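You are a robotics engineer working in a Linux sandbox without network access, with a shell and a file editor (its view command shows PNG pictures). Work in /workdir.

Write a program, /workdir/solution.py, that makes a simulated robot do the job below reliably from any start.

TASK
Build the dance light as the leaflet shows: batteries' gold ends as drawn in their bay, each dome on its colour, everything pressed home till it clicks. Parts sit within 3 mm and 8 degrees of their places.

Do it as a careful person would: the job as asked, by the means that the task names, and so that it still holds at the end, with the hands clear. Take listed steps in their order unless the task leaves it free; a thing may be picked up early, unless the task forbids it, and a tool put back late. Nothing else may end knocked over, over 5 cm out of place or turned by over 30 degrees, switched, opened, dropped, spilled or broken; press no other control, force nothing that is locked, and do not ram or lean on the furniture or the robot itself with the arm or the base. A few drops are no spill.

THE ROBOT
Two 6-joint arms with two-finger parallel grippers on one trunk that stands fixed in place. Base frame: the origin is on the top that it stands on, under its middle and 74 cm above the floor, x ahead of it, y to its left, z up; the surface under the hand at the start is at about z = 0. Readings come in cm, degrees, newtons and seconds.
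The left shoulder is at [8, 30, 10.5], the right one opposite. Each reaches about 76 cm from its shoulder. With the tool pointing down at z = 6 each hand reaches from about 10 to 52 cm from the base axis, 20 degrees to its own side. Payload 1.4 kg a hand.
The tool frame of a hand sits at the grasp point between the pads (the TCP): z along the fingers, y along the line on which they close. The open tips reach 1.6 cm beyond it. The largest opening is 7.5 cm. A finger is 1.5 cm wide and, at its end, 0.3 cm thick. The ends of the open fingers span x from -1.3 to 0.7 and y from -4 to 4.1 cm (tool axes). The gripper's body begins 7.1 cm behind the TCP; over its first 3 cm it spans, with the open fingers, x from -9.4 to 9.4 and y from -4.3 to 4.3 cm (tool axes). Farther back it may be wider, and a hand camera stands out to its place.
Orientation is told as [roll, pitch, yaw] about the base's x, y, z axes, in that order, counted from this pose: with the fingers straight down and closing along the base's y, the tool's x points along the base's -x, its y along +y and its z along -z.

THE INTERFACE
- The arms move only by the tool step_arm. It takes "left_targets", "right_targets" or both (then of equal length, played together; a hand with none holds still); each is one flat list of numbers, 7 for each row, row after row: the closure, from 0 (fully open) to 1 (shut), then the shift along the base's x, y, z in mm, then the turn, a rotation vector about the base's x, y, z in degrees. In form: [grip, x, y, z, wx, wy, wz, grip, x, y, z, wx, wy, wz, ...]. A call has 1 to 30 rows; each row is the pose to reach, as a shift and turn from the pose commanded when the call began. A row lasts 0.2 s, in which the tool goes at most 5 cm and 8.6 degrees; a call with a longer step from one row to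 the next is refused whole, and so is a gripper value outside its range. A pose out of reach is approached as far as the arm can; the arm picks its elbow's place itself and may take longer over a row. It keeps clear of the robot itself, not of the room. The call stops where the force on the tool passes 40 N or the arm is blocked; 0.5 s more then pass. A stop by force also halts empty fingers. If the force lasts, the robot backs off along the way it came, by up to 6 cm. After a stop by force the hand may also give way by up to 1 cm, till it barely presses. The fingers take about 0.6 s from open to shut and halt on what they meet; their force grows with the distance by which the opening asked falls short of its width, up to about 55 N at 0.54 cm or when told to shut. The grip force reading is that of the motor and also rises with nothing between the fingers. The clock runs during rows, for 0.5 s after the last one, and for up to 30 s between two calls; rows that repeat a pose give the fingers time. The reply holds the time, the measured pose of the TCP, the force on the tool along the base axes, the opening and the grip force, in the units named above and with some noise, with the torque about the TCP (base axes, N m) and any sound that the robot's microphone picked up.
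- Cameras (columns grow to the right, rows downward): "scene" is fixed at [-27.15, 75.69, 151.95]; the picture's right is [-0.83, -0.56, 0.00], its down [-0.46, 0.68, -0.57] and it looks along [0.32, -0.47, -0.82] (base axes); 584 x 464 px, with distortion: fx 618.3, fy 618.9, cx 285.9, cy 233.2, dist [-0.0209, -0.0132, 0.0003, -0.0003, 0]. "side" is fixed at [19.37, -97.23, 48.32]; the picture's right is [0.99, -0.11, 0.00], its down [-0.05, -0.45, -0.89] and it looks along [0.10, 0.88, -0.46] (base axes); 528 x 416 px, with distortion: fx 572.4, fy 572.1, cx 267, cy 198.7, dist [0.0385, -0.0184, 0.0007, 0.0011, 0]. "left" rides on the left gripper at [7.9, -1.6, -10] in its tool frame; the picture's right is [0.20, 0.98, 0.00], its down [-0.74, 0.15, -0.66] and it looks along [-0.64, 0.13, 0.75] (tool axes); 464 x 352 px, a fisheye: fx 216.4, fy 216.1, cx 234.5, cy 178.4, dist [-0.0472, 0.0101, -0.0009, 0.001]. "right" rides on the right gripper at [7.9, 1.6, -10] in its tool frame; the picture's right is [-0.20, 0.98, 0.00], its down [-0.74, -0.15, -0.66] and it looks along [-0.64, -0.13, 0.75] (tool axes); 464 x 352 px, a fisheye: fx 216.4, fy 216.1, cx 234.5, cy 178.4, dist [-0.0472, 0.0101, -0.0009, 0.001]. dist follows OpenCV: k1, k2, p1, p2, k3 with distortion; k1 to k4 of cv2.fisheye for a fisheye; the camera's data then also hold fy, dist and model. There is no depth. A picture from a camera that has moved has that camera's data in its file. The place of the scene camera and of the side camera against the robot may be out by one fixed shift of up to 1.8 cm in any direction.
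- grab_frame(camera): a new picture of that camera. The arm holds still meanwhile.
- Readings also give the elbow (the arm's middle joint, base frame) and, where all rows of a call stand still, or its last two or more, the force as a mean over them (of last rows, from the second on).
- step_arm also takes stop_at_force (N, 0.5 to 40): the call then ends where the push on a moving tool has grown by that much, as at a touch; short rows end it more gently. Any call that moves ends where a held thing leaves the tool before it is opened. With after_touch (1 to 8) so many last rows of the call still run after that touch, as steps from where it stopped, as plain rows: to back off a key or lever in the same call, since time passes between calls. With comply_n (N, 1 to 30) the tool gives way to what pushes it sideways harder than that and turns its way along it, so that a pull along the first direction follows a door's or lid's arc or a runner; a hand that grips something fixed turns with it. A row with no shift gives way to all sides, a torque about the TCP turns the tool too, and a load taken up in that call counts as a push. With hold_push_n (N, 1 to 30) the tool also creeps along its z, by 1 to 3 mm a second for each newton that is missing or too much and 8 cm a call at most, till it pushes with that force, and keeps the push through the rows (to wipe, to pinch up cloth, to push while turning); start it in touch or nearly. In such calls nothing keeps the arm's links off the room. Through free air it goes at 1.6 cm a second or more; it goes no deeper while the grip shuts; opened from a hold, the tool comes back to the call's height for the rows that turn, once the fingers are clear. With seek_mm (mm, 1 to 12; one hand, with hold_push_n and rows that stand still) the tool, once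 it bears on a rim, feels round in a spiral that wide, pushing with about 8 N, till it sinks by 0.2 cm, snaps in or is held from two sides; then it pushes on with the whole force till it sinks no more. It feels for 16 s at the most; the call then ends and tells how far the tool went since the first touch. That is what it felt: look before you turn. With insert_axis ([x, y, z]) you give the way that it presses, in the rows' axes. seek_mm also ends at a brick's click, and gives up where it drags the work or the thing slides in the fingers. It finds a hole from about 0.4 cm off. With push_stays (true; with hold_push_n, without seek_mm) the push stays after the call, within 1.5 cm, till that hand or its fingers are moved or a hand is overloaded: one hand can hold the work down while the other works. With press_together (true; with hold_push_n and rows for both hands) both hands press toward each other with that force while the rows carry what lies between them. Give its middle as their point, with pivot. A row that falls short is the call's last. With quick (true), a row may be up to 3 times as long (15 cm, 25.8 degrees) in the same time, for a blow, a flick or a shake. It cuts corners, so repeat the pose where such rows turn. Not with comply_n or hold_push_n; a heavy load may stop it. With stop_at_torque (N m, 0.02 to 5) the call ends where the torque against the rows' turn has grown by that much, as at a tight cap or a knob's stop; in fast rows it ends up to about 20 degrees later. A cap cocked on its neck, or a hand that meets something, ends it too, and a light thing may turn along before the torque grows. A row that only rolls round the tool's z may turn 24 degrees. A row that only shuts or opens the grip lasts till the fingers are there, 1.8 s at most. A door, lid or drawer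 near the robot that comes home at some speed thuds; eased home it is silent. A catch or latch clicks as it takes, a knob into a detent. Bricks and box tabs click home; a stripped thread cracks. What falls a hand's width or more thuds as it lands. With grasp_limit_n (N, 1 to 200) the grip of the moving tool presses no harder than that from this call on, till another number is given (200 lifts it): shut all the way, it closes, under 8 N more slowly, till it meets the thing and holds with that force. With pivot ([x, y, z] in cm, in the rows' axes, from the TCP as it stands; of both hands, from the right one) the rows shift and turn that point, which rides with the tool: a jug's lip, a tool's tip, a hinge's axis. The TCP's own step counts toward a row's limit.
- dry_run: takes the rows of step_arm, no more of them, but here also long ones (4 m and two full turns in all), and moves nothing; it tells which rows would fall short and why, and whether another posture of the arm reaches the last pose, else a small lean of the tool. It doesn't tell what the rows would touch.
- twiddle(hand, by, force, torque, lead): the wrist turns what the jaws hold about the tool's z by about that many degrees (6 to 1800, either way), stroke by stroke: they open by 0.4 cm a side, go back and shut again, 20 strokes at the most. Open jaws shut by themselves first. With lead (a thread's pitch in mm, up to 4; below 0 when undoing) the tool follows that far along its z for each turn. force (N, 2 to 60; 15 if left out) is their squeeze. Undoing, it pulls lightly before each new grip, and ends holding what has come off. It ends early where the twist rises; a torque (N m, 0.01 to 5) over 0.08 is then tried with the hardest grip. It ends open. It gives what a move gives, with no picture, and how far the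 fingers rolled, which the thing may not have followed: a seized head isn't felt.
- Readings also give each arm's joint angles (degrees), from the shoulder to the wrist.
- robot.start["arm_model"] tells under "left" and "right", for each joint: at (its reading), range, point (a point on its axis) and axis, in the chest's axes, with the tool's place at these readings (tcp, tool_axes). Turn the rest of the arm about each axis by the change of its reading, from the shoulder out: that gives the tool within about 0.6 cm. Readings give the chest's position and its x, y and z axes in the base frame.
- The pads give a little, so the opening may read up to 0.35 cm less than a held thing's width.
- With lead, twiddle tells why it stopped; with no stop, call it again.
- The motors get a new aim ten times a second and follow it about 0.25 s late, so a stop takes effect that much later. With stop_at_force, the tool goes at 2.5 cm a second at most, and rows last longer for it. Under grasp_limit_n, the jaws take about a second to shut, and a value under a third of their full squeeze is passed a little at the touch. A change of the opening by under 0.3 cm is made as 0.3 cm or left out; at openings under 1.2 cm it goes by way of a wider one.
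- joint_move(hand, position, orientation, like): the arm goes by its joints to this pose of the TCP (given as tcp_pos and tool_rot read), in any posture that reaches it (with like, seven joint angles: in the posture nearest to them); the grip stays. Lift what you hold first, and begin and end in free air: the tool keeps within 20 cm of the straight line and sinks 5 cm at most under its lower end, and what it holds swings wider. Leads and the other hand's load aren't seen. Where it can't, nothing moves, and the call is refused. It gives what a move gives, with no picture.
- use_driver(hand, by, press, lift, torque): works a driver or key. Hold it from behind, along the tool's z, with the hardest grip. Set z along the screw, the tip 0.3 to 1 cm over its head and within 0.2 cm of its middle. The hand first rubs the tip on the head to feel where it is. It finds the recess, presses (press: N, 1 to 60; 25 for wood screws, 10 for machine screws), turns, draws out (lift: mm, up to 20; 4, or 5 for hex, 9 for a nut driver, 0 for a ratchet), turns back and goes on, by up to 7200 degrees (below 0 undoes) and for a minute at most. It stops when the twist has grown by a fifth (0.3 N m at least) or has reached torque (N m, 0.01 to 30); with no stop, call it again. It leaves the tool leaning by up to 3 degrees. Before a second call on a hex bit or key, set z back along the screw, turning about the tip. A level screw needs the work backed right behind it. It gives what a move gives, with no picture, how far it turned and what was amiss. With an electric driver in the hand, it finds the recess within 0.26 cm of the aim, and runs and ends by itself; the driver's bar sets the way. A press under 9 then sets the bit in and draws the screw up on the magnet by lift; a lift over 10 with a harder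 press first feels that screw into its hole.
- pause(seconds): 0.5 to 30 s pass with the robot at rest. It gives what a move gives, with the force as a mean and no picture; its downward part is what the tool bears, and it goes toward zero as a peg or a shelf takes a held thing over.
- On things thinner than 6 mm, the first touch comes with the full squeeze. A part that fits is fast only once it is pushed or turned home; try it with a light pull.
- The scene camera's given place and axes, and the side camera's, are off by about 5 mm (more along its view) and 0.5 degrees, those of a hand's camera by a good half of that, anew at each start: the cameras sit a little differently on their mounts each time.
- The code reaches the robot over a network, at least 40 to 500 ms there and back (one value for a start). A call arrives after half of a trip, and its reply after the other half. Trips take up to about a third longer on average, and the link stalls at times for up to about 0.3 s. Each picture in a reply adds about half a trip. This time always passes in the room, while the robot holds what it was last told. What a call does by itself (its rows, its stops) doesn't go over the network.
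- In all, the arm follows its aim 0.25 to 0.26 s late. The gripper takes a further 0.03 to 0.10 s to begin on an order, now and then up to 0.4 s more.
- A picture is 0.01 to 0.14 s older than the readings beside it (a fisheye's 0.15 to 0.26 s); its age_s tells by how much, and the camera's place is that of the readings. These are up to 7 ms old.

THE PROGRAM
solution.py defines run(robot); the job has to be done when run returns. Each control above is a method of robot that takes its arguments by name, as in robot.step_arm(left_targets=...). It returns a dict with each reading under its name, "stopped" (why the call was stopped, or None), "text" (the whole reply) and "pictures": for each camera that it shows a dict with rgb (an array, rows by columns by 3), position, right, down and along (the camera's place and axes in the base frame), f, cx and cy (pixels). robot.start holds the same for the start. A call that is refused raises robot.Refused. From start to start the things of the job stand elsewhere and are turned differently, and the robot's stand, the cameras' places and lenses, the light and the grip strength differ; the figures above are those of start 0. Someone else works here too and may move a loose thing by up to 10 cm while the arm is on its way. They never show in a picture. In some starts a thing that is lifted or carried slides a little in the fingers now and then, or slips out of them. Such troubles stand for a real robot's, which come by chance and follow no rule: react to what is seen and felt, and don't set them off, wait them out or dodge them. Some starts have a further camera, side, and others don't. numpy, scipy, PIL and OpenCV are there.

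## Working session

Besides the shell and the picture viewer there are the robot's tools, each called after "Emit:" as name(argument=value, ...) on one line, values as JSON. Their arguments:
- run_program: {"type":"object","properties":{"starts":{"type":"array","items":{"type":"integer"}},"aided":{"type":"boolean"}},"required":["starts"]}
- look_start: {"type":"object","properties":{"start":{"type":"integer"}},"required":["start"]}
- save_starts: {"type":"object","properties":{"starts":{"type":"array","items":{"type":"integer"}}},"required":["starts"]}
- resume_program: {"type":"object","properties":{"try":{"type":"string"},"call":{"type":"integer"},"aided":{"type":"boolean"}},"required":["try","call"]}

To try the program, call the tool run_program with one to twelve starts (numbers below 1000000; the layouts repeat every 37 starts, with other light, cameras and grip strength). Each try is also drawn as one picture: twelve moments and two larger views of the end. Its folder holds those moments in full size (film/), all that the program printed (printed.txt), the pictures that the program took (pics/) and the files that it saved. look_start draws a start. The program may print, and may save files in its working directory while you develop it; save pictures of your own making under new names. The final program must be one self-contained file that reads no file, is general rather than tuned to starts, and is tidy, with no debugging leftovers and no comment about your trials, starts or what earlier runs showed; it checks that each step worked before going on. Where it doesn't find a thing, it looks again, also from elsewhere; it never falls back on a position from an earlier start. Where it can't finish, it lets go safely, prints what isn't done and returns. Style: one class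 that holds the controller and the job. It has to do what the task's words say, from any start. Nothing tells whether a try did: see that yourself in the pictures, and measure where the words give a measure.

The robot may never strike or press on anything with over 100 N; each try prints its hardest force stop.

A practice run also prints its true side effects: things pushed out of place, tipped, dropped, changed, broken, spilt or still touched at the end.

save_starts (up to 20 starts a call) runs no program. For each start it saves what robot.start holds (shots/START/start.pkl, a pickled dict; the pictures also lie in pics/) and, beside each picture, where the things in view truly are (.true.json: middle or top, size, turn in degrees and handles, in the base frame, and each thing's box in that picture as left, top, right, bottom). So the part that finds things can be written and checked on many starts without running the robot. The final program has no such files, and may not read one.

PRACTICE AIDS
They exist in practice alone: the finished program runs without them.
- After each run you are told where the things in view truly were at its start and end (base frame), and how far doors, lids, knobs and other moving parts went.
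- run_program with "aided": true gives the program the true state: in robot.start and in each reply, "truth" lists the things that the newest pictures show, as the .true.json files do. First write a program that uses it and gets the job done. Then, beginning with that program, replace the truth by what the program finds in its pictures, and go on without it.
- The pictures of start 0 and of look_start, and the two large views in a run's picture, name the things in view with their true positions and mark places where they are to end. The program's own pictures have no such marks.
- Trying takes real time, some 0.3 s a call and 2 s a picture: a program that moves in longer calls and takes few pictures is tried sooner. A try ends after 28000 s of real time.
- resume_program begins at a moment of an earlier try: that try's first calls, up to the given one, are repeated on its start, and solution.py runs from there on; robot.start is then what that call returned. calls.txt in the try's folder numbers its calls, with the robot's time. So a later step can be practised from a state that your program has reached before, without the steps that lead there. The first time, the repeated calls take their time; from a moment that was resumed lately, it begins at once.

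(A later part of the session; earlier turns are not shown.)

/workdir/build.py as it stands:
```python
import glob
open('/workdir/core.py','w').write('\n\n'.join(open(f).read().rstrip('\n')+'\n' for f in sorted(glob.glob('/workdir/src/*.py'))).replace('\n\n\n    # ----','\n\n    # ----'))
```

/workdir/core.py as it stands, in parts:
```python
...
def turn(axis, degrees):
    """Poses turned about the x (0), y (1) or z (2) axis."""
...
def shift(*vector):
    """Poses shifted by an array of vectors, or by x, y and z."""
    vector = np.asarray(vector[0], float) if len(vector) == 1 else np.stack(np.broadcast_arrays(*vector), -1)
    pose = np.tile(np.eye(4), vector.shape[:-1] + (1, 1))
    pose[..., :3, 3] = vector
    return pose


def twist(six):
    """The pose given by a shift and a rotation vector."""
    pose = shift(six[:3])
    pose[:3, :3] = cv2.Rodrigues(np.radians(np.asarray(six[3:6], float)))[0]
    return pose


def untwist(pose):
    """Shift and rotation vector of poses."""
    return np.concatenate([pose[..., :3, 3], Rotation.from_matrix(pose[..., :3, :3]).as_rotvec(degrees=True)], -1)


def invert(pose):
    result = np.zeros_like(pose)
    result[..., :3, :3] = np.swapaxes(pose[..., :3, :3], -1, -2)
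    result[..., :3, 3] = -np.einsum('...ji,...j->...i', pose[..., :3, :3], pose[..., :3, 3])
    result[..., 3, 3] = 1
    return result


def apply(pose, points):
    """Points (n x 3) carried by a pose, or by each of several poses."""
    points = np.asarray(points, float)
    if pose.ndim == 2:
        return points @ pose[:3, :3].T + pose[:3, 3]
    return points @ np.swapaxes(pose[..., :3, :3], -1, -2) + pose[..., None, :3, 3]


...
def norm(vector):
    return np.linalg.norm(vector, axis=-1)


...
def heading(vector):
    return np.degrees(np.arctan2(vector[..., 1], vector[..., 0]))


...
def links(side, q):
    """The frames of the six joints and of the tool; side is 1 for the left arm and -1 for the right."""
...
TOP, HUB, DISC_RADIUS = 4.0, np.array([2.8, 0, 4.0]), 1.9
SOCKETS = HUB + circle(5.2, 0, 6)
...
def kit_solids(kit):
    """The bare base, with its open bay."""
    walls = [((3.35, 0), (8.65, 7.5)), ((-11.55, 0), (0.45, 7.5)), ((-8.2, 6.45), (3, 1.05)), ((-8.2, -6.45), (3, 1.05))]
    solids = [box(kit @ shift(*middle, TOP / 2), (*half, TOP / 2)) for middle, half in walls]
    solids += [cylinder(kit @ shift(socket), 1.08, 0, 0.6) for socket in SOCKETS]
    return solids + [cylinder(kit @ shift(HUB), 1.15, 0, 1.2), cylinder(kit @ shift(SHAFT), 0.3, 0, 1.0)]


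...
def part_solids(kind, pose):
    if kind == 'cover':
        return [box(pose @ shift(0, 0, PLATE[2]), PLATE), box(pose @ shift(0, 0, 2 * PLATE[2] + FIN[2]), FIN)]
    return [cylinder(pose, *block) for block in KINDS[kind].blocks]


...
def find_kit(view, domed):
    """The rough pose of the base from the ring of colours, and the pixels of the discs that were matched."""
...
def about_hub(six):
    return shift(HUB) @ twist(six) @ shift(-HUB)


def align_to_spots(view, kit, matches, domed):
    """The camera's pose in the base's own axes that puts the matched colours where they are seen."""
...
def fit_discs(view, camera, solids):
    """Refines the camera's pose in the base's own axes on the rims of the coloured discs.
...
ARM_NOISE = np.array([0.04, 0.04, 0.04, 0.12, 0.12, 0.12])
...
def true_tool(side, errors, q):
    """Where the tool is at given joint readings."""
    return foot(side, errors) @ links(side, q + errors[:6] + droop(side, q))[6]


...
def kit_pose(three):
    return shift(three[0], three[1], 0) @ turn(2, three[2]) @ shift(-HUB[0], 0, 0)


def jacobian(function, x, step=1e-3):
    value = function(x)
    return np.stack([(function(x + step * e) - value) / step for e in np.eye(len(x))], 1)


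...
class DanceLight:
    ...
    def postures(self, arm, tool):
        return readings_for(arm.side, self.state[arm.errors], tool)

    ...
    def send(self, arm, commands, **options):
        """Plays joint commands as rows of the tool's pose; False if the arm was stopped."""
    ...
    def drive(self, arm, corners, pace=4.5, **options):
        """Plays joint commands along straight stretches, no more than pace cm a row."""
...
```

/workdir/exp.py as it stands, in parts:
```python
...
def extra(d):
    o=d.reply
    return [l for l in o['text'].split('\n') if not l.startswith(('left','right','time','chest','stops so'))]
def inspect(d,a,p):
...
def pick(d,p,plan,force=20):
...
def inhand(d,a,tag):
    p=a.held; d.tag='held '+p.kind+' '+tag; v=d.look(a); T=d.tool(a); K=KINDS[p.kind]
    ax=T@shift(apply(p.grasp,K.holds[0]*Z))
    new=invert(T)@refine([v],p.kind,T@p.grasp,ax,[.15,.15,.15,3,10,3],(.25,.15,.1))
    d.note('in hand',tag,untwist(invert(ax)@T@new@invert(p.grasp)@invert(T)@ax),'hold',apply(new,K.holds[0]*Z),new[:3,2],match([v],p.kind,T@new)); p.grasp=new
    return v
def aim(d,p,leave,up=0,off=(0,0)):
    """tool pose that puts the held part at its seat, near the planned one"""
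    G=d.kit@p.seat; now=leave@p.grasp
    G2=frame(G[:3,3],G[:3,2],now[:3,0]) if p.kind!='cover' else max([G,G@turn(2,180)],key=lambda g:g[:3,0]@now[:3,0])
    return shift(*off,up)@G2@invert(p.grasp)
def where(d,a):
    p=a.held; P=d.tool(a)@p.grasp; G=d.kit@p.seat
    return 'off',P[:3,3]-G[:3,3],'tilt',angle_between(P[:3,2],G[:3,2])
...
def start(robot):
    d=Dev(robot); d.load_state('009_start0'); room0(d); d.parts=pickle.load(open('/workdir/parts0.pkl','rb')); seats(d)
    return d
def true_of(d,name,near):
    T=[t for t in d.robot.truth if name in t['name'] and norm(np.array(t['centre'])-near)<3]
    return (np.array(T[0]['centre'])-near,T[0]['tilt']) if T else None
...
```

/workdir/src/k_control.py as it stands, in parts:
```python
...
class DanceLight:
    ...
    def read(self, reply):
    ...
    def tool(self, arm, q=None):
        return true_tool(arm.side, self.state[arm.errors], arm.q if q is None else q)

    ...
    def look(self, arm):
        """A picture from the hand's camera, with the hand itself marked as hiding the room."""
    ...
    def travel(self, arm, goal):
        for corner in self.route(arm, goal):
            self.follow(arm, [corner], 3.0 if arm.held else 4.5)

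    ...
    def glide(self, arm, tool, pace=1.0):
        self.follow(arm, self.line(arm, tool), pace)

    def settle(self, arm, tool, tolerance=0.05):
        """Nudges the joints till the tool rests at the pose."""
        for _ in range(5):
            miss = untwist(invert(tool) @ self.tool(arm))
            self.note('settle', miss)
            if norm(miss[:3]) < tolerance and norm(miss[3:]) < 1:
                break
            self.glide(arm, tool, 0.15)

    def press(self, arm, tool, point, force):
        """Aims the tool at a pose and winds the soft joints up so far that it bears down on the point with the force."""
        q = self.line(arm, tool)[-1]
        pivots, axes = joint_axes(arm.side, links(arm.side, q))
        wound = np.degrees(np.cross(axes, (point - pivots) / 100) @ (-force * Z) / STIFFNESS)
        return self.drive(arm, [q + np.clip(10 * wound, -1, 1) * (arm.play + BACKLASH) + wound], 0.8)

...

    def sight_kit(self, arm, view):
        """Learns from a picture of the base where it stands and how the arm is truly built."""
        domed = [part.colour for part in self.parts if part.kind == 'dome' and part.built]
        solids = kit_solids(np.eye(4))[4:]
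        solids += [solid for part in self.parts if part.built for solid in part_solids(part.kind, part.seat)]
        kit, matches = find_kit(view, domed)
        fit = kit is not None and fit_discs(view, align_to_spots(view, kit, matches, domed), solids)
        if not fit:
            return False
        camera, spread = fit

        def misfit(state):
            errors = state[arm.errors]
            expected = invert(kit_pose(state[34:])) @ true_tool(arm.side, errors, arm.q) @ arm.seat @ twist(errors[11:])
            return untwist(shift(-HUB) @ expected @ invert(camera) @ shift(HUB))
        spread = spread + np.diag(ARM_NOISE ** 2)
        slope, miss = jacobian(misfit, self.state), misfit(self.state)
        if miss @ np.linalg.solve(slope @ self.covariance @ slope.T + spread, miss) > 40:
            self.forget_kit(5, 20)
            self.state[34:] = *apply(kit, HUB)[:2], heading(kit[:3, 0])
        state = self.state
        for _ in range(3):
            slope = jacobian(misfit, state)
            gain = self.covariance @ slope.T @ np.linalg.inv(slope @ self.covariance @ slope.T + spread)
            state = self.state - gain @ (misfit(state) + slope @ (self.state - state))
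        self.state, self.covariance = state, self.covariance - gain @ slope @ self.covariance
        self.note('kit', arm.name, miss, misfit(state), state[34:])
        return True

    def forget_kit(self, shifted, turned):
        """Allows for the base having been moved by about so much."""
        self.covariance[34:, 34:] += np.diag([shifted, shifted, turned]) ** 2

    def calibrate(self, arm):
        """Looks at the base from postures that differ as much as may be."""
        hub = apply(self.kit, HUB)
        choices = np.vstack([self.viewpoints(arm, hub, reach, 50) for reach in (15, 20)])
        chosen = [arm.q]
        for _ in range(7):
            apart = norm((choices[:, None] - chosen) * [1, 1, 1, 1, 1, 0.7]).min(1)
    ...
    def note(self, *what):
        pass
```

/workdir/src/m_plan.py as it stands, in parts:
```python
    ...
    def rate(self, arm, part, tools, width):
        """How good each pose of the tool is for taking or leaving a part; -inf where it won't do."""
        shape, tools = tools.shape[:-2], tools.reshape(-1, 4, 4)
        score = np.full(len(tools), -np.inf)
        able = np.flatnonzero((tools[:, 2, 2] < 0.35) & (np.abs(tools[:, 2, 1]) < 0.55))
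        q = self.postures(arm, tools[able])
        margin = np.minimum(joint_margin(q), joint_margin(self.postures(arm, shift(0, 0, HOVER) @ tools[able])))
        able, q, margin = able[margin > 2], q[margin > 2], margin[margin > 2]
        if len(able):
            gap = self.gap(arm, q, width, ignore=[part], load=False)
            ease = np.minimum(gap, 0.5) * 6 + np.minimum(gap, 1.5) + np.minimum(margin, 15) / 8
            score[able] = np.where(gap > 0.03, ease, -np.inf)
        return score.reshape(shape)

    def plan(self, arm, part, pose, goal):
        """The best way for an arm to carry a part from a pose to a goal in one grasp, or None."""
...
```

Emit:
resume_program(try="009_start0", call=39, aided=true)

```text
start 0: the program ran to its end; ended at 239 s after 72 calls; force stops 0; side effects: lamp bulb5 is still touched; picture: runs/016_start0/film.png
truly, at the start (base frame, cm): dance light base middle [34.9, -7.5, 2.6], turned -81.0 degrees; battery middle [25.5, 18.2, 2.1], turned -90.0 degrees; battery middle [25.5, 12.6, 2.1], turned -90.0 degrees; battery cover middle [28.0, 26.0, 1.7], turned -90.0 degrees; led bulb middle [43.5, 31.8, 0.7], turned 43.0 degrees; led bulb middle [33.0, 6.8, 0.7], turned 37.0 degrees; led bulb middle [43.1, 24.3, 1.5], turned -114.0 degrees; led bulb middle [46.8, 12.7, 1.5], turned 122.0 degrees; led bulb middle [51.3, 30.4, 0.7], turned 56.0 degrees; led bulb middle [32.0, 14.0, 1.5], turned 119.0 degrees; red dome middle [45.2, -50.8, 1.4], turned -161.0 degrees; orange dome middle [15.4, -27.4, 1.4], turned -179.0 degrees; yellow dome middle [29.5, -41.7, 2.2], turned 66.0 degrees; green dome middle [17.0, -32.8, 1.4], turned 65.0 degrees; blue dome middle [30.5, -27.8, 2.5], turned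 -90.0 degrees; purple dome middle [24.0, -24.6, 2.2], turned -129.0 degrees
truly, at the end (base frame, cm): dance light base middle [34.8, -7.2, 2.6], turned -81.0 degrees; battery middle [25.5, 18.2, 2.1], turned -90.0 degrees; battery middle [25.5, 12.6, 2.1], turned -90.0 degrees; battery cover middle [28.0, 26.0, 1.7], turned -90.0 degrees; led bulb middle [43.5, 31.8, 0.7], turned 43.0 degrees; led bulb middle [43.1, 24.3, 1.5], turned -114.0 degrees; led bulb middle [46.8, 12.7, 1.5], turned 122.0 degrees; led bulb middle [51.3, 30.4, 0.7], turned 56.0 degrees; led bulb middle [39.5, -11.6, 6.6], turned 72.0 degrees; red dome middle [45.2, -50.8, 1.4], turned -161.0 degrees; orange dome middle [15.4, -27.4, 1.4], turned -179.0 degrees; yellow dome middle [29.5, -41.7, 2.2], turned 66.0 degrees; green dome middle [17.0, -32.8, 1.4], turned 65.0 degrees; blue dome middle [30.5, -27.8, 2.5], turned -90.0 degrees; purple dome middle [24.0, -24.6, 2.2], turned -129.0 degrees; speed wheel middle [35.7, -44.1, 1.7], turned 89.0 degrees
03  0.03 -0.02] w 1.26 32.7 cmd-q [ 0.27 -0.81 -0.95 -0.49  0.01  0.28] 
[46 164s] in hand again [ 0.02  0.04  0.01  0.18 -1.12  0.22] hold [0.11 0.11 1.36] [ 0.64  0.01 -0.77] 0.57
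[48 168s] settle [ 0.2   0.1  -0.35 -0.12 -0.66  0.26]
[49 170s] settle [-0.3   0.2   0.05 -0.14 -0.67 -0.54]
[50 172s] settle [ 0.24  0.14 -0.55  0.11 -0.58  0.42]
[51 174s] settle [-0.26  0.07  0.08 -0.15 -0.48  0.25]
[52 176s] settle [-0.25  0.17  0.12 -0.54 -0.26 -0.39]
[54 178s] before off [ 0.25 -0.38  1.56] tilt 1.01 true (array([ 0.31, -0.47,  1.8 ]), 11)
[55 198s] seek off [-0.01 -1.46 -0.46] tilt 8.1 ['the left tool went since the first touch: [0.2, -0.38, -0.54]'] l p [ 40.79 -12.59   5.78] F [ 1.7  3.4 10.8] T [ 0.16  0.1  -0.04] w 1.26 32.5 cmd-q [  1.     2.69 -14.19  14.04   6.17   0.94] 
[56 198s] true (array([ 0.31, -1.27,  0.2 ]), 5) guess [ 0.52  2.53  1.35  0.35  5.13 -0.71]
[57 201s] eased off [ 0.24 -1.72 -0.33] tilt 8.98 l p [ 41.02 -12.82   5.9 ] F [-6.5  4.5  1.3] T [-0.02  0.   -0.01] w 1.26 32.8 cmd-q [-0.07  0.69 -1.44  2.38  0.52 -1.19] 
[58 203s] up off [ 0.71 -1.74  0.17] tilt 8.49 l p [ 41.43 -12.86   6.43] F [ 4.1 -1.3 -0.7] T [-0.03  0.   -0.05] w 1.26 32.7 cmd-q [-0.15 -0.44 -3.45  4.56 -1.07 -1.18] 
[59 203s] in hand again [-0.01 -0.04  0.    0.11  1.97  0.01] hold [0.1  0.07 1.36] [ 0.61  0.02 -0.79] 0.78
[61 207s] settle [-0.06 -0.02  0.2  -0.01 -1.   -0.24]
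[62 209s] settle [-0.34 -0.06  0.49  0.13 -0.93 -0.13]
[63 210s] settle [ 0.14 -0.09 -0.26  0.29 -0.82 -0.09]
[64 211s] settle [-0.09 -0.17 -0.01  0.43 -0.81 -0.05]
[65 213s] settle [-0.35  0.07  0.24 -0.28 -0.89 -0.64]
[67 214s] before off [-0.1   0.21  1.05] tilt 0.85 true (array([-0.09,  0.13,  1.4 ]), 14)
[68 235s] seek off [-0.45 -0.13 -0.36] tilt 7.4 ['the left tool went since the first touch: [-0.06, 0.08, -0.05]'] l p [ 40.22 -11.3    5.96] F [4.2 0.6 8.2] T [ 0.04  0.08 -0.01] w 1.26 32.7 cmd-q [  0.09   6.93 -20.5   18.54   4.16  -0.58] 
[69 235s] true (array([-0.19, -0.07,  0.2 ]), 8) guess [ 1.21  2.63  1.2  -1.1   4.62 -0.01]
[70 237s] eased off [-0.31  0.07 -0.14] tilt 7.58 l p [ 40.36 -11.08   6.17] F [-0.9 -1.1  0. ] T [-0.1  -0.01  0.03] w 1.26 32.5 cmd-q [ 0.53  0.33 -0.36  0.    0.53 -0.27] 
[71 239s] up off [-0.74  0.61  1.02] tilt 5.11 l p [ 39.97 -10.61   7.35] F [-0.6  0.2 -1.2] T [-0.08 -0.04  0.02] w 1.26 33.2 cmd-q [ 0.46 -0.83 -0.83 -1.37 -0.76 -0.3 ] 
[72 239s] in hand again [-0.01  0.02 -0.01  0.11  0.22 -0.17] hold [0.09 0.08 1.35] [ 0.61  0.02 -0.79] 0.51
```

```bash
cd /workdir; cut -c1-520 runs/016_start0/printed.txt | sed 's/ T \[.*cmd-q/ c-q/' | head -50
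```

```text
[6 71s] inspect bulb [0.1  0.05 0.03] [-0.89 -0.46  0.  ] 0.81
[6 71s] 50
[9 75s] hover [0.11 0.16 0.  ] 0.77
[11 78s] settle [ 0.08  0.05  0.08 -0.1   0.04 -0.04]
[12 80s] settle [-0.06  0.11  0.   -0.25  0.06  0.17]
[13 82s] settle [-0.02  0.09  0.01 -0.15  0.04  0.02]
[13 82s] at part l p [31.03 13.84  2.55] F [ 0.2 -1.2  0.4] c-q [ 0.25 -0.32  0.4  -0.55  0.6   0.33] 
[14 84s] shut [] l p [31.05 13.79  2.57] F [ 0.3 -0.5  0.5] c-q [ 0.18 -0.36  0.43 -0.51  0.49  0.21] 
[15 84s] in hand shut [-0.11 -0.01 -0.06 -0.44  8.   -0.33] hold [-0.08 -0.05  1.26] [ 0.67 -0.01 -0.74] 0.31
[16 86s] lifted [] l p [31.08 13.71  4.96] F [-0.3 -0.6 -1.6] c-q [-0.22 -0.8  -0.54  0.58 -0.35 -0.17] 
[17 86s] in hand lifted [ 0.04  0.1   0.    0.75 -2.37  0.66] hold [-0.04  0.05  1.26] [ 0.7   0.01 -0.72] 0.56
[20 91s] in hand over [ 0.07  0.    0.04  0.05 -2.28  0.05] hold [0.03 0.05 1.3 ] [ 0.73  0.01 -0.69] 0.25
[20 91s] False
[22 94s] settle [-0.13 -0.04  0.05 -0.13 -0.01  0.19]
[23 96s] settle [-0.13  0.02  0.04  0.11  0.01  0.22]
[24 98s] settle [ 0.15  0.01 -0.1   0.05  0.08 -0.24]
[25 100s] settle [ 0.11 -0.09  0.03 -0.18 -0.1  -0.16]
[26 102s] settle [-0.51  0.08  0.35 -0.33 -0.01 -0.27]
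[28 104s] before off [0.01 0.06 0.65] tilt 0.37 true (array([ 0.01, -0.17,  1.  ]), 4)
[29 124s] seek off [-0.22  0.13 -0.22] tilt 9.65 ['the left tool went since the first touch: [-0.1, 0.24, 0.16]'] l p [ 40.42 -10.96   5.94] F [ 4.4 -2.8 10.4] c-q [  1.39   5.31 -18.84  18.95   5.2    2.6 ] 
[30 124s] true (array([-0.09,  0.03,  0.4 ]), 8) guess [ 0.6   2.48  1.27 -0.29  2.63  0.03]
[31 126s] eased off [-0.13  0.22  0.01] tilt 9.96 l p [ 40.51 -10.85   6.17] F [ 1.5 -2.1  2.3] c-q [ 0.35  0.14  0.09 -0.19  0.41  0.21] 
[32 128s] up off [-0.55  0.75  0.42] tilt 7.01 l p [ 40.12 -10.39   6.62] F [-1.  -0.3  0.4] c-q [ 0.29 -0.73 -2.47  0.27 -1.31 -0.61] 
[33 128s] in hand again [ 0.06  0.02  0.04  0.02  7.9  -0.13] hold [0.09 0.07 1.35] [ 0.63  0.01 -0.78] 0.59
[35 132s] settle [-0.6   0.4   0.14 -1.12 -0.4  -1.45]
[36 134s] settle [-0.42  0.04  0.12 -0.35 -0.14 -0.69]
[37 136s] settle [ 0.2   0.05 -0.46  0.01 -0.09 -0.03]
[38 138s] settle [-0.37  0.38  0.14 -0.84 -0.4  -1.27]
[39 139s] settle [ 0.04  0.43 -0.32 -0.78 -0.51 -0.94]
[41 141s] before off [0.2  0.25 1.02] tilt 0.67 true (array([0.21, 0.13, 1.3 ]), 12)
[42 160s] seek off [-0.09 -0.08 -0.03] tilt 9.08 ['the left tool went since the first touch: [-0.09, 0.1, -0.13]'] l p [ 40.59 -11.2    6.24] F [-1.2  1.   6.2] c-q [  2.01   9.79 -24.46  19.26   6.14   0.59] 
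[43 160s] true (array([ 0.21, -0.07,  0.7 ]), 7) guess [ 0.46  2.81  1.62  1.83  6.78 -0.35]
[44 162s] eased off [-0.06 -0.07  0.31] tilt 9.81 l p [ 40.62 -11.16   6.56] F [-0.1 -0.1  0.5] c-q [ 0.31  0.45 -0.46  0.43  0.69  0.07] 
[45 164s] up off [-0.4   0.25  1.6 ] tilt 8.53 l p [ 40.31 -10.88   7.86] F [ 0.3  0.1 -1.5] c-q [ 0.27 -0.81 -0.95 -0.49  0.01  0.28] 
[46 164s] in hand again [ 0.02  0.04  0.01  0.18 -1.12  0.22] hold [0.11 0.11 1.36] [ 0.64  0.01 -0.77] 0.57
[48 168s] settle [ 0.2   0.1  -0.35 -0.12 -0.66  0.26]
[49 170s] settle [-0.3   0.2   0.05 -0.14 -0.67 -0.54]
[50 172s] settle [ 0.24  0.14 -0.55  0.11 -0.58  0.42]
[51 174s] settle [-0.26  0.07  0.08 -0.15 -0.48  0.25]
[52 176s] settle [-0.25  0.17  0.12 -0.54 -0.26 -0.39]
[54 178s] before off [ 0.25 -0.38  1.56] tilt 1.01 true (array([ 0.31, -0.47,  1.8 ]), 11)
[55 198s] seek off [-0.01 -1.46 -0.46] tilt 8.1 ['the left tool went since the first touch: [0.2, -0.38, -0.54]'] l p [ 40.79 -12.59   5.78] F [ 1.7  3.4 10.8] c-q [  1.     2.69 -14.19  14.04   6.17   0.94] 
[56 198s] true (array([ 0.31, -1.27,  0.2 ]), 5) guess [ 0.52  2.53  1.35  0.35  5.13 -0.71]
[57 201s] eased off [ 0.24 -1.72 -0.33] tilt 8.98 l p [ 41.02 -12.82   5.9 ] F [-6.5  4.5  1.3] c-q [-0.07  0.69 -1.44  2.38  0.52 -1.19] 
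[58 203s] up off [ 0.71 -1.74  0.17] tilt 8.49 l p [ 41.43 -12.86   6.43] F [ 4.1 -1.3 -0.7] c-q [-0.15 -0.44 -3.45  4.56 -1.07 -1.18] 
[59 203s] in hand again [-0.01 -0.04  0.    0.11  1.97  0.01] hold [0.1  0.07 1.36] [ 0.61  0.02 -0.79] 0.78
[61 207s] settle [-0.06 -0.02  0.2  -0.01 -1.   -0.24]
[62 209s] settle [-0.34 -0.06  0.49  0.13 -0.93 -0.13]
[63 210s] settle [ 0.14 -0.09 -0.26  0.29 -0.82 -0.09]
[64 211s] settle [-0.09 -0.17 -0.01  0.43 -0.81 -0.05]
```

```bash
cd /workdir
cat > solution.py <<'E'
import sys
sys.path.insert(0,'/workdir')
from exp import *
def run(robot):
    d=start(robot); L,R=d.arms; a=L
    def sh(t): print(t,a.command-a.motors,10*untwist(links(1,a.motors)[6]@invert(links(1,a.command)[6]))[3:]/10,10*(links(1,a.motors)[6]-links(1,a.command)[6])[:3,3],d.reply['time'])
    T=shift(30,-2,14)@turn(2,-50)@turn(1,-10)@DOWN
    q1=d.postures(a,T); q2=np.array([20,0,80,70,80,40.]); q3=np.array([50,50,30,70,120,-80.])
    for q in (q1,q2,q3,q2):
        d.drive(a,[q]); sh('far')
        for k in range(2): d.send(a,np.array([a.command]*3)); sh(' still')
        for k in range(3): d.send(a,a.command+np.array([[.01]*6,[0]*6,[.01]*6,[0]*6])); sh(' wiggle')
    for q in (q1,q2,q3):
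        d.drive(a,[q-3]); c=a.command
        d.send(a,np.vstack([np.linspace(c,q,3)[1:],[q]*4])); sh('rep')
        d.send(a,np.linspace(q,q+3,3)[1:]); sh('norep')
        d.send(a,np.linspace(q+3,q+6,16)[1:]); sh('slow')
E
```

```text
(no output)
```

Emit:
resume_program(try="009_start0", call=39)

```text
start 0: the program ran to its end; ended at 140 s after 38 calls; force stops 0; side effects: none; picture: runs/017_start0/film.png
truly, at the start (base frame, cm): dance light base middle [34.9, -7.5, 2.6], turned -81.0 degrees; battery middle [25.5, 18.2, 2.1], turned -90.0 degrees; battery middle [25.5, 12.6, 2.1], turned -90.0 degrees; battery cover middle [28.0, 26.0, 1.7], turned -90.0 degrees; led bulb middle [43.5, 31.8, 0.7], turned 43.0 degrees; led bulb middle [33.0, 6.8, 0.7], turned 37.0 degrees; led bulb middle [43.1, 24.3, 1.5], turned -114.0 degrees; led bulb middle [46.8, 12.7, 1.5], turned 122.0 degrees; led bulb middle [51.3, 30.4, 0.7], turned 56.0 degrees; led bulb middle [32.0, 14.0, 1.5], turned 119.0 degrees; red dome middle [45.2, -50.8, 1.4], turned -161.0 degrees; orange dome middle [15.4, -27.4, 1.4], turned -179.0 degrees; yellow dome middle [29.5, -41.7, 2.2], turned 66.0 degrees; green dome middle [17.0, -32.8, 1.4], turned 65.0 degrees; blue dome middle [30.5, -27.8, 2.5], turned -90.0 degrees; purple dome middle [24.0, -24.6, 2.2], turned -129.0 degrees
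truly, at the end (base frame, cm): dance light base middle [34.9, -7.5, 2.6], turned -81.0 degrees; battery middle [25.5, 18.2, 2.1], turned -90.0 degrees; battery middle [25.5, 12.6, 2.1], turned -90.0 degrees; battery cover middle [28.0, 26.0, 1.7], turned -90.0 degrees; led bulb middle [43.5, 31.8, 0.7], turned 43.0 degrees; led bulb middle [33.0, 6.8, 0.7], turned 37.0 degrees; led bulb middle [43.1, 24.3, 1.5], turned -114.0 degrees; led bulb middle [46.8, 12.7, 1.5], turned 122.0 degrees; led bulb middle [51.3, 30.4, 0.7], turned 56.0 degrees; led bulb middle [32.0, 14.0, 1.5], turned 119.0 degrees; red dome middle [45.2, -50.8, 1.4], turned -161.0 degrees; orange dome middle [15.4, -27.4, 1.4], turned -179.0 degrees; yellow dome middle [29.5, -41.7, 2.2], turned 66.0 degrees; green dome middle [17.0, -32.8, 1.4], turned 65.0 degrees; blue dome middle [30.5, -27.8, 2.5], turned -90.0 degrees; purple dome middle [24.0, -24.6, 2.2], turned -129.0 degrees
12 -0.34  1.2 ] 74.6
 wiggle [-0.06  0.24  0.16  0.06  0.28 -0.01] [-0.54 -0.05 -0.11] [-0.62 -1.24  2.3 ] 76.2
far [-0.41 -0.6   0.47 -0.4  -0.62  0.45] [ 0.87  0.16 -0.49] [ 0.49 -0.65 -2.01] 78.7
 still [-0.44 -0.53  0.21 -0.26 -0.63  0.3 ] [ 0.83  0.26 -0.39] [ 0.29 -0.85 -2.81] 80.0
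 still [-0.43 -0.53  0.21 -0.26 -0.62  0.32] [ 0.83  0.26 -0.39] [ 0.29 -0.75 -2.81] 81.4
 wiggle [-0.35 -0.52  0.19 -0.26 -0.63  0.29] [ 0.83  0.26 -0.29] [ 0.49 -0.35 -2.81] 82.9
 wiggle [-0.26 -0.47  0.2  -0.3  -0.64  0.29] [ 0.83  0.26 -0.19] [ 0.49  0.25 -2.61] 84.5
 wiggle [-0.15 -0.46  0.05 -0.12 -0.5   0.38] [ 0.74  0.22 -0.22] [ 0.99  0.45 -3.01] 86.0
far [ 0.18 -0.58  2.24 -1.11  0.64 -0.37] [-1.02  0.08  0.13] [ 0.46 -0.14  4.14] 90.6
 still [ 0.16 -0.49  1.98 -0.96  0.63 -0.39] [-1.02  0.08  0.13] [ 0.36 -0.24  3.84] 92.0
 still [ 0.17 -0.23  1.46 -0.64  0.68 -0.28] [-1.02  0.08  0.03] [ 0.36 -0.24  3.74] 93.3
 wiggle [ 0.2 -0.5  1.9 -0.9  0.7 -0.3] [-0.97  0.15  0.07] [ 0.65 -0.21  3.25] 94.8
 wiggle [ 0.16 -0.58  2.16 -1.11  0.7  -0.35] [-0.98  0.16  0.07] [ 0.26 -0.34  3.64] 96.4
 wiggle [ 0.15 -0.34  0.15 -0.3   0.61 -0.29] [-0.16  0.72  0.07] [ 0.06  0.06 -3.96] 97.9
far [-0.02 -0.32 -0.15  0.2  -0.45  0.44] [ 0.64 -0.03 -0.18] [ 1.69  0.85 -2.81] 102.3
 still [-0.04 -0.4  -0.09  0.09 -0.48  0.41] [ 0.69  0.1  -0.15] [ 1.59  0.85 -3.11] 103.6
 still [-0.04 -0.4  -0.09  0.09 -0.48  0.41] [ 0.69  0.1  -0.15] [ 1.59  0.85 -3.11] 104.9
 wiggle [-0.07 -0.35 -0.15  0.11 -0.41  0.25] [ 0.57  0.16 -0.08] [ 1.29  0.45 -3.01] 106.5
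 wiggle [-0.12 -0.25 -0.11  0.06 -0.49  0.24] [ 0.6   0.06 -0.08] [ 0.89  0.55 -2.41] 108.0
 wiggle [-0.09 -0.25 -0.13  0.08 -0.48  0.26] [ 0.6   0.06 -0.08] [ 0.99  0.65 -2.51] 109.5
rep [ 0.02  0.48  0.49 -0.19  0.5   0.17] [-0.89 -0.1  -0.25] [-0.72 -1.04  5.3 ] 114.0
norep [0.18 0.82 0.2  0.36 0.57 0.37] [-1.44 -0.3  -0.22] [ 1.   -1.79  5.67] 115.2
slow [ 0.23  0.6  -0.    0.4   0.56  0.51] [-1.13  0.04 -0.2 ] [ 1.04 -1.33  2.98] 118.9
rep [0.14 0.12 0.88 0.41 0.33 0.4 ] [-0.59 -1.37 -0.37] [ 2.69 -0.85  6.39] 123.6
norep [0.21 0.31 0.74 0.43 0.41 0.46] [-0.79 -1.33 -0.37] [ 2.81 -0.83  6.12] 124.7
slow [0.23 0.55 0.28 0.48 0.28 0.52] [-0.73 -1.15 -0.34] [ 2.15 -0.22  4.48] 128.4
rep [ 0.3   0.55 -0.67  0.39  0.59  0.53] [-0.18  0.21 -0.4 ] [1.06 1.26 1.04] 134.7
norep [ 0.37  1.1  -0.23  0.75  0.7   0.56] [-1.34 -0.42 -0.33] [2.22 0.49 8.22] 135.8
slow [ 0.38  0.96 -0.12  0.56  0.9   0.51] [-1.36  0.03 -0.22] [2.11 0.09 6.15] 139.7
```

```bash
cd /workdir
python3 - <<'E'
s=open('/workdir/src/k_control.py').read()
a=s.index('    def sight_kit(self'); b=s.index('    def forget_kit')
s=s[:a]+'''    def sight_kit(self, arm, view):
        """Learns from a picture of the base where it stands and how the arm is truly built.

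        Gives the pose that the base has for this arm in this posture, or None if the picture does not show it.
        """
        domed = [part.colour for part in self.parts if part.kind == 'dome' and part.built]
        solids = kit_solids(np.eye(4))[4:]
        solids += [solid for part in self.parts if part.built for solid in part_solids(part.kind, part.seat)]
        if arm.held:
            solids += part_solids(arm.held.kind, invert(self.kit) @ view.tool @ arm.held.grasp)
        kit, matches = find_kit(view, domed)
        if kit is not None:
            fit = fit_discs(view, align_to_spots(view, kit, matches, domed), solids)
        else:
            kit, fit = self.kit, fit_discs(view, invert(self.kit) @ view.pose, solids)
        if not fit:
            return None
        camera, spread = fit

        def misfit(state):
            errors = state[arm.errors]
            expected = invert(kit_pose(state[34:])) @ true_tool(arm.side, errors, arm.q) @ arm.seat @ twist(errors[11:])
            return untwist(shift(-HUB) @ expected @ invert(camera) @ shift(HUB))
        noise = spread + np.diag(ARM_NOISE ** 2)
        slope, miss = jacobian(misfit, self.state), misfit(self.state)
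        if miss @ np.linalg.solve(slope @ self.covariance @ slope.T + noise, miss) > 40:
            self.forget_kit(5, 20)
            self.state[34:] = *apply(kit, HUB)[:2], heading(kit[:3, 0])
        state = self.state
        for _ in range(3):
            slope = jacobian(misfit, state)
            gain = self.covariance @ slope.T @ np.linalg.inv(slope @ self.covariance @ slope.T + noise)
            state = self.state - gain @ (misfit(state) + slope @ (self.state - state))
        self.state, self.covariance = state, self.covariance - gain @ slope @ self.covariance
        self.note('kit', arm.name, miss, misfit(state), state[34:], np.sqrt(np.diag(spread)))
        leeway = np.diag((3 * ARM_NOISE) ** 2)
        return self.kit @ about_hub(leeway @ np.linalg.solve(leeway + spread, misfit(state)))

'''+s[b:]
s=s.replace('''            miss = untwist(invert(tool) @ self.tool(arm))
            self.note('settle', miss)
            if norm(miss[:3]) < tolerance and norm(miss[3:]) < 1:
                break
''','''            miss = (self.tool(arm) - tool)[:3, 3]
            self.note('settle', miss)
            if norm(miss * [1, 1, 0.3]) < tolerance:
                break
''')
open('/workdir/src/k_control.py','w').write(s)
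s=open('/workdir/src/m_plan.py').read()
s=s.replace("np.minimum(margin, 15) / 8\n","np.minimum(margin, 15) / 8 + np.minimum(q[:, 2], 70) / 10\n")
open('/workdir/src/m_plan.py','w').write(s)
s=open('/workdir/exp.py').read()
s=s.replace("G=d.kit@p.seat; now","G=getattr(d,'local',d.kit)@p.seat; now").replace("P=d.tool(a)@p.grasp; G=d.kit@p.seat","P=d.tool(a)@p.grasp; G=getattr(d,'local',d.kit)@p.seat")
s=s.replace("[.15,.15,.15,3,10,3]","[.1,.1,.1,1,1,1]")
open('/workdir/exp.py','w').write(s)
E
python3 build.py
cat > solution.py <<'E'
import sys
sys.path.insert(0,'/workdir')
from exp import *
def run(robot):
    d=start(robot); L,R=d.arms; P=d.parts; a=R; p=P[8]; p.seat=shift(SOCKETS[4]+.6*Z)
    inspect(d,a,p); plan=d.plan(a,p,p.pose,d.kit@p.seat); d.note(plan.lean,d.postures(a,plan.leave))
    pick(d,p,plan,45); entry=.6
    d.travel(a,d.postures(a,aim(d,p,plan.leave,entry+2)))
    v=inhand(d,a,'over'); d.local=d.sight_kit(a,v); G=(d.local@p.seat)[:3,3]; G0=(d.kit@p.seat)[:3,3]
    quiet=d.note
    for off in ((0,0),(.1,0),(0,.15),(-.2,0),(0,-.2),(.25,0),(0,.3),(-.3,0),(0,-.4),(0,0)):
        d.glide(a,aim(d,p,plan.leave,entry+.7,off),.4); T=aim(d,p,plan.leave,entry+.3,off); d.glide(a,T,.15); d.settle(a,T,.07)
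        d.glide(a,aim(d,p,plan.leave,entry-.1,off),.15)
        d.look(a); d.note(off,'before',*where(d,a),'true',true_of(d,'bulb',G0+.7*Z))
        d.press(a,aim(d,p,plan.leave,0,off),G,4); 
        d.tag='pressed'; d.look(a); d.note('   after',*where(d,a),a.force,'true',true_of(d,'bulb',G0+.7*Z),extra(d))
        d.press(a,d.tool(a),G,0)
        d.glide(a,shift(0,0,1.2)@d.tool(a),.5)
E
```

```text
(no output)
```

Emit:
resume_program(try="009_start0", call=39, aided=true)

```text
start 0: the program ran to its end; ended at 223 s after 118 calls; force stops 0; side effects: lamp bulb5 is still touched; picture: runs/018_start0/film.png
truly, at the start (base frame, cm): dance light base middle [34.9, -7.5, 2.6], turned -81.0 degrees; battery middle [25.5, 18.2, 2.1], turned -90.0 degrees; battery middle [25.5, 12.6, 2.1], turned -90.0 degrees; battery cover middle [28.0, 26.0, 1.7], turned -90.0 degrees; led bulb middle [43.5, 31.8, 0.7], turned 43.0 degrees; led bulb middle [33.0, 6.8, 0.7], turned 37.0 degrees; led bulb middle [43.1, 24.3, 1.5], turned -114.0 degrees; led bulb middle [46.8, 12.7, 1.5], turned 122.0 degrees; led bulb middle [51.3, 30.4, 0.7], turned 56.0 degrees; led bulb middle [32.0, 14.0, 1.5], turned 119.0 degrees; red dome middle [45.2, -50.8, 1.4], turned -161.0 degrees; orange dome middle [15.4, -27.4, 1.4], turned -179.0 degrees; yellow dome middle [29.5, -41.7, 2.2], turned 66.0 degrees; green dome middle [17.0, -32.8, 1.4], turned 65.0 degrees; blue dome middle [30.5, -27.8, 2.5], turned -90.0 degrees; purple dome middle [24.0, -24.6, 2.2], turned -129.0 degrees
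truly, at the end (base frame, cm): dance light base middle [34.9, -7.5, 2.6], turned -81.0 degrees; battery middle [25.5, 18.2, 2.1], turned -90.0 degrees; battery middle [25.5, 12.6, 2.1], turned -90.0 degrees; battery cover middle [28.0, 26.0, 1.7], turned -90.0 degrees; led bulb middle [43.5, 31.8, 0.7], turned 43.0 degrees; led bulb middle [33.0, 6.8, 0.7], turned 37.0 degrees; led bulb middle [43.1, 24.3, 1.5], turned -114.0 degrees; led bulb middle [46.8, 12.7, 1.5], turned 122.0 degrees; led bulb middle [51.3, 30.4, 0.7], turned 56.0 degrees; led bulb middle [30.4, -8.5, 6.4], turned 150.0 degrees; red dome middle [45.2, -50.8, 1.4], turned -161.0 degrees; orange dome middle [15.4, -27.4, 1.4], turned -179.0 degrees; yellow dome middle [29.5, -41.7, 2.2], turned 66.0 degrees; green dome middle [17.0, -32.8, 1.4], turned 65.0 degrees; blue dome middle [30.5, -27.8, 2.5], turned -90.0 degrees; purple dome middle [24.0, -24.6, 2.2], turned -129.0 degrees
-0.03 -0.07]
[40 118s] settle [-0.03  0.01 -0.11]
[42 120s] (0, 0.15) before off [-0.05  0.11  0.57] tilt 0.15 true (array([ 0.01, -0.01,  0.6 ]), 3)
[44 122s]    after off [-0.11  0.12  0.08] tilt 0.4 [-0.6  1.5  5.4] true (array([ 0.01, -0.01,  0.2 ]), 3) []
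[48 128s] settle [-0.03  0.07  0.22]
[49 130s] settle [-0.03  0.04 -0.08]
[51 131s] (-0.2, 0) before off [-0.14  0.06  0.58] tilt 0.3 true (array([-0.09, -0.01,  0.6 ]), 3)
[53 133s]    after off [-0.14  0.13  0.03] tilt 0.11 [0.  3.7 6.6] true (array([ 0.01, -0.01,  0.1 ]), 3) []
[57 139s] settle [ 0.07 -0.01  0.13]
[58 141s] settle [ 0.02 -0.05  0.08]
[60 142s] (0, -0.2) before off [-0.05 -0.31  0.7 ] tilt 0.3 true (array([ 0.01, -0.41,  0.7 ]), 3)
[62 144s]    after off [-0.06 -0.35  0.53] tilt 0.52 [-1.5  0.8  7. ] true (array([ 0.11, -0.41,  0.7 ]), 4) []
[66 151s] settle [0.06 0.19 0.06]
[67 152s] settle [-0.04 -0.14 -0.16]
[68 155s] settle [-0.01 -0.09 -0.23]
[69 156s] settle [ 0.04  0.01 -0.  ]
[71 158s] (0.25, 0) before off [0.25 0.05 0.65] tilt 0.26 true (array([ 0.41, -0.01,  0.7 ]), 3)
[73 160s]    after off [ 0.24 -0.    0.51] tilt 0.59 [-1.4  2.   8.1] true (array([ 0.41, -0.11,  0.7 ]), 4) []
[77 167s] settle [ 0.01  0.06 -0.02]
[79 168s] (0, 0.3) before off [0.03 0.42 0.67] tilt 0.04 true (array([0.21, 0.29, 0.7 ]), 3)
[81 170s]    after off [0.07 0.3  0.51] tilt 0.7 [-0.7  2.7  8.1] true (array([0.21, 0.29, 0.7 ]), 4) []
[85 177s] settle [-0.07 -0.06 -0.02]
[86 178s] settle [-0.08 -0.08 -0.16]
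[87 180s] settle [-0.06 -0.04 -0.08]
[88 181s] settle [0.04 0.18 0.01]
[89 183s] settle [-0.07 -0.05 -0.05]
[92 187s] (-0.3, 0) before off [-0.26  0.02  0.7 ] tilt 0.35 true (array([-0.19, -0.11,  0.7 ]), 3)
[94 188s]    after off [-0.29 -0.05  0.54] tilt 0.12 [-0.6  2.   7.9] true (array([-0.09, -0.11,  0.7 ]), 3) []
[98 196s] settle [-0.09 -0.11 -0.21]
[99 197s] settle [-0.02 -0.21 -0.14]
[100 199s] settle [ 0.01 -0.13 -0.  ]
[101 200s] settle [ 0.06  0.09 -0.11]
[102 202s] settle [ 0.04  0.1  -0.11]
[105 205s] (0, -0.4) before off [-0.09 -0.5   0.64] tilt 0.39 true (array([ 0.01, -0.61,  0.7 ]), 3)
[107 207s]    after off [-0.09 -0.57  0.52] tilt 0.49 [-1.7  1.6  7. ] true (array([ 0.01, -0.61,  0.7 ]), 3) []
[111 214s] settle [ 0.02  0.06 -0.14]
[112 216s] settle [-0.02  0.01 -0.11]
[114 218s] (0, 0) before off [-0.    0.04  0.62] tilt 0.18 true (array([ 0.11, -0.01,  0.6 ]), 3)
[116 219s]    after off [-0.08  0.1   0.06] tilt 0.61 [-2.5  1.7  5.8] true (array([ 0.01, -0.01,  0.1 ]), 2) []
```

```bash
cd /workdir; cut -c1-320 runs/018_start0/printed.txt | sed 's/ T \[.*cmd-q/ c-q/; s/array//' | head -90
```

```text
[6 72s] inspect bulb [ 0.25  0.06 -0.01] [-0.89 -0.46 -0.  ] 0.89
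[6 72s] 40 [ 63.87  25.12 103.09  67.45 126.81 -74.18]
[10 78s] hover [ 0.13 -0.07  0.01] 0.18
[12 81s] settle [-0.02 -0.04  0.01]
[12 81s] at part r p [31.11 13.34  2.35] F [0.  0.5 0. ] c-q [ 0.21  0.88  0.62 -0.81  0.49 -0.17] 
[13 82s] shut [] r p [31.19 13.34  2.34] F [-0.5 -1.   1.9] c-q [ 0.12  0.88  0.37 -0.25  0.1  -0.15] 
[14 82s] in hand shut [-0.1   0.04 -0.05  0.03  0.12  0.01] hold [-0.07  0.12  1.22] [ 0.64  0.   -0.77] 0.11
[15 84s] lifted [] r p [31.06 13.35  4.43] F [ 1.  -0.2 -2.2] c-q [ 0.27 -0.86 -0.69  0.83 -0.08  0.39] 
[16 84s] in hand lifted [-0.1  -0.02 -0.07 -0.01  0.07  0.  ] hold [-0.17  0.1   1.15] [ 0.64  0.   -0.77] -0.39
[19 90s] in hand over [ 0.03 -0.06 -0.   -0.04  0.01  0.  ] hold [-0.14  0.04  1.15] [ 0.64  0.   -0.77] 0.29
[19 90s] kit right [-0.04 -0.03  0.   -0.2  -0.17 -0.21] [-0.01 -0.02  0.01 -0.12 -0.09 -0.13] [ 35.34 -10.26 -81.07] [0.01 0.01 0.02 0.23 0.21 0.07]
[21 94s] settle [ 0.01  0.03 -0.06]
[23 96s] (0, 0) before off [0.04 0.06 0.67] tilt 0.22 true (([ 0.11, -0.01,  0.7 ]), 3)
[25 98s]    after off [-0.   -0.04  0.49] tilt 0.61 [-1.2 -1.4  6. ] true (([ 0.11, -0.01,  0.7 ]), 4) []
[29 104s] settle [-0.02 -0.01  0.02]
[31 106s] (0.1, 0) before off [ 0.05 -0.07  0.69] tilt 0.28 true (([ 0.21, -0.11,  0.7 ]), 3)
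[33 108s]    after off [ 0.06 -0.07  0.53] tilt 0.23 [-3.4 -1.   8.7] true (([ 0.21, -0.11,  0.7 ]), 3) []
[37 114s] settle [-0.08 -0.05 -0.05]
[38 116s] settle [-0.07 -0.02 -0.11]
[39 117s] settle [-0.08 -0.03 -0.07]
[40 118s] settle [-0.03  0.01 -0.11]
[42 120s] (0, 0.15) before off [-0.05  0.11  0.57] tilt 0.15 true (([ 0.01, -0.01,  0.6 ]), 3)
[44 122s]    after off [-0.11  0.12  0.08] tilt 0.4 [-0.6  1.5  5.4] true (([ 0.01, -0.01,  0.2 ]), 3) []
[48 128s] settle [-0.03  0.07  0.22]
[49 130s] settle [-0.03  0.04 -0.08]
[51 131s] (-0.2, 0) before off [-0.14  0.06  0.58] tilt 0.3 true (([-0.09, -0.01,  0.6 ]), 3)
[53 133s]    after off [-0.14  0.13  0.03] tilt 0.11 [0.  3.7 6.6] true (([ 0.01, -0.01,  0.1 ]), 3) []
[57 139s] settle [ 0.07 -0.01  0.13]
[58 141s] settle [ 0.02 -0.05  0.08]
[60 142s] (0, -0.2) before off [-0.05 -0.31  0.7 ] tilt 0.3 true (([ 0.01, -0.41,  0.7 ]), 3)
[62 144s]    after off [-0.06 -0.35  0.53] tilt 0.52 [-1.5  0.8  7. ] true (([ 0.11, -0.41,  0.7 ]), 4) []
[66 151s] settle [0.06 0.19 0.06]
[67 152s] settle [-0.04 -0.14 -0.16]
[68 155s] settle [-0.01 -0.09 -0.23]
[69 156s] settle [ 0.04  0.01 -0.  ]
[71 158s] (0.25, 0) before off [0.25 0.05 0.65] tilt 0.26 true (([ 0.41, -0.01,  0.7 ]), 3)
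[73 160s]    after off [ 0.24 -0.    0.51] tilt 0.59 [-1.4  2.   8.1] true (([ 0.41, -0.11,  0.7 ]), 4) []
[77 167s] settle [ 0.01  0.06 -0.02]
[79 168s] (0, 0.3) before off [0.03 0.42 0.67] tilt 0.04 true (([0.21, 0.29, 0.7 ]), 3)
[81 170s]    after off [0.07 0.3  0.51] tilt 0.7 [-0.7  2.7  8.1] true (([0.21, 0.29, 0.7 ]), 4) []
[85 177s] settle [-0.07 -0.06 -0.02]
[86 178s] settle [-0.08 -0.08 -0.16]
[87 180s] settle [-0.06 -0.04 -0.08]
[88 181s] settle [0.04 0.18 0.01]
[89 183s] settle [-0.07 -0.05 -0.05]
[92 187s] (-0.3, 0) before off [-0.26  0.02  0.7 ] tilt 0.35 true (([-0.19, -0.11,  0.7 ]), 3)
[94 188s]    after off [-0.29 -0.05  0.54] tilt 0.12 [-0.6  2.   7.9] true (([-0.09, -0.11,  0.7 ]), 3) []
[98 196s] settle [-0.09 -0.11 -0.21]
[99 197s] settle [-0.02 -0.21 -0.14]
[100 199s] settle [ 0.01 -0.13 -0.  ]
[101 200s] settle [ 0.06  0.09 -0.11]
[102 202s] settle [ 0.04  0.1  -0.11]
[105 205s] (0, -0.4) before off [-0.09 -0.5   0.64] tilt 0.39 true (([ 0.01, -0.61,  0.7 ]), 3)
[107 207s]    after off [-0.09 -0.57  0.52] tilt 0.49 [-1.7  1.6  7. ] true (([ 0.01, -0.61,  0.7 ]), 3) []
[111 214s] settle [ 0.02  0.06 -0.14]
[112 216s] settle [-0.02  0.01 -0.11]
[114 218s] (0, 0) before off [-0.    0.04  0.62] tilt 0.18 true (([ 0.11, -0.01,  0.6 ]), 3)
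[116 219s]    after off [-0.08  0.1   0.06] tilt 0.61 [-2.5  1.7  5.8] true (([ 0.01, -0.01,  0.1 ]), 2) []
```

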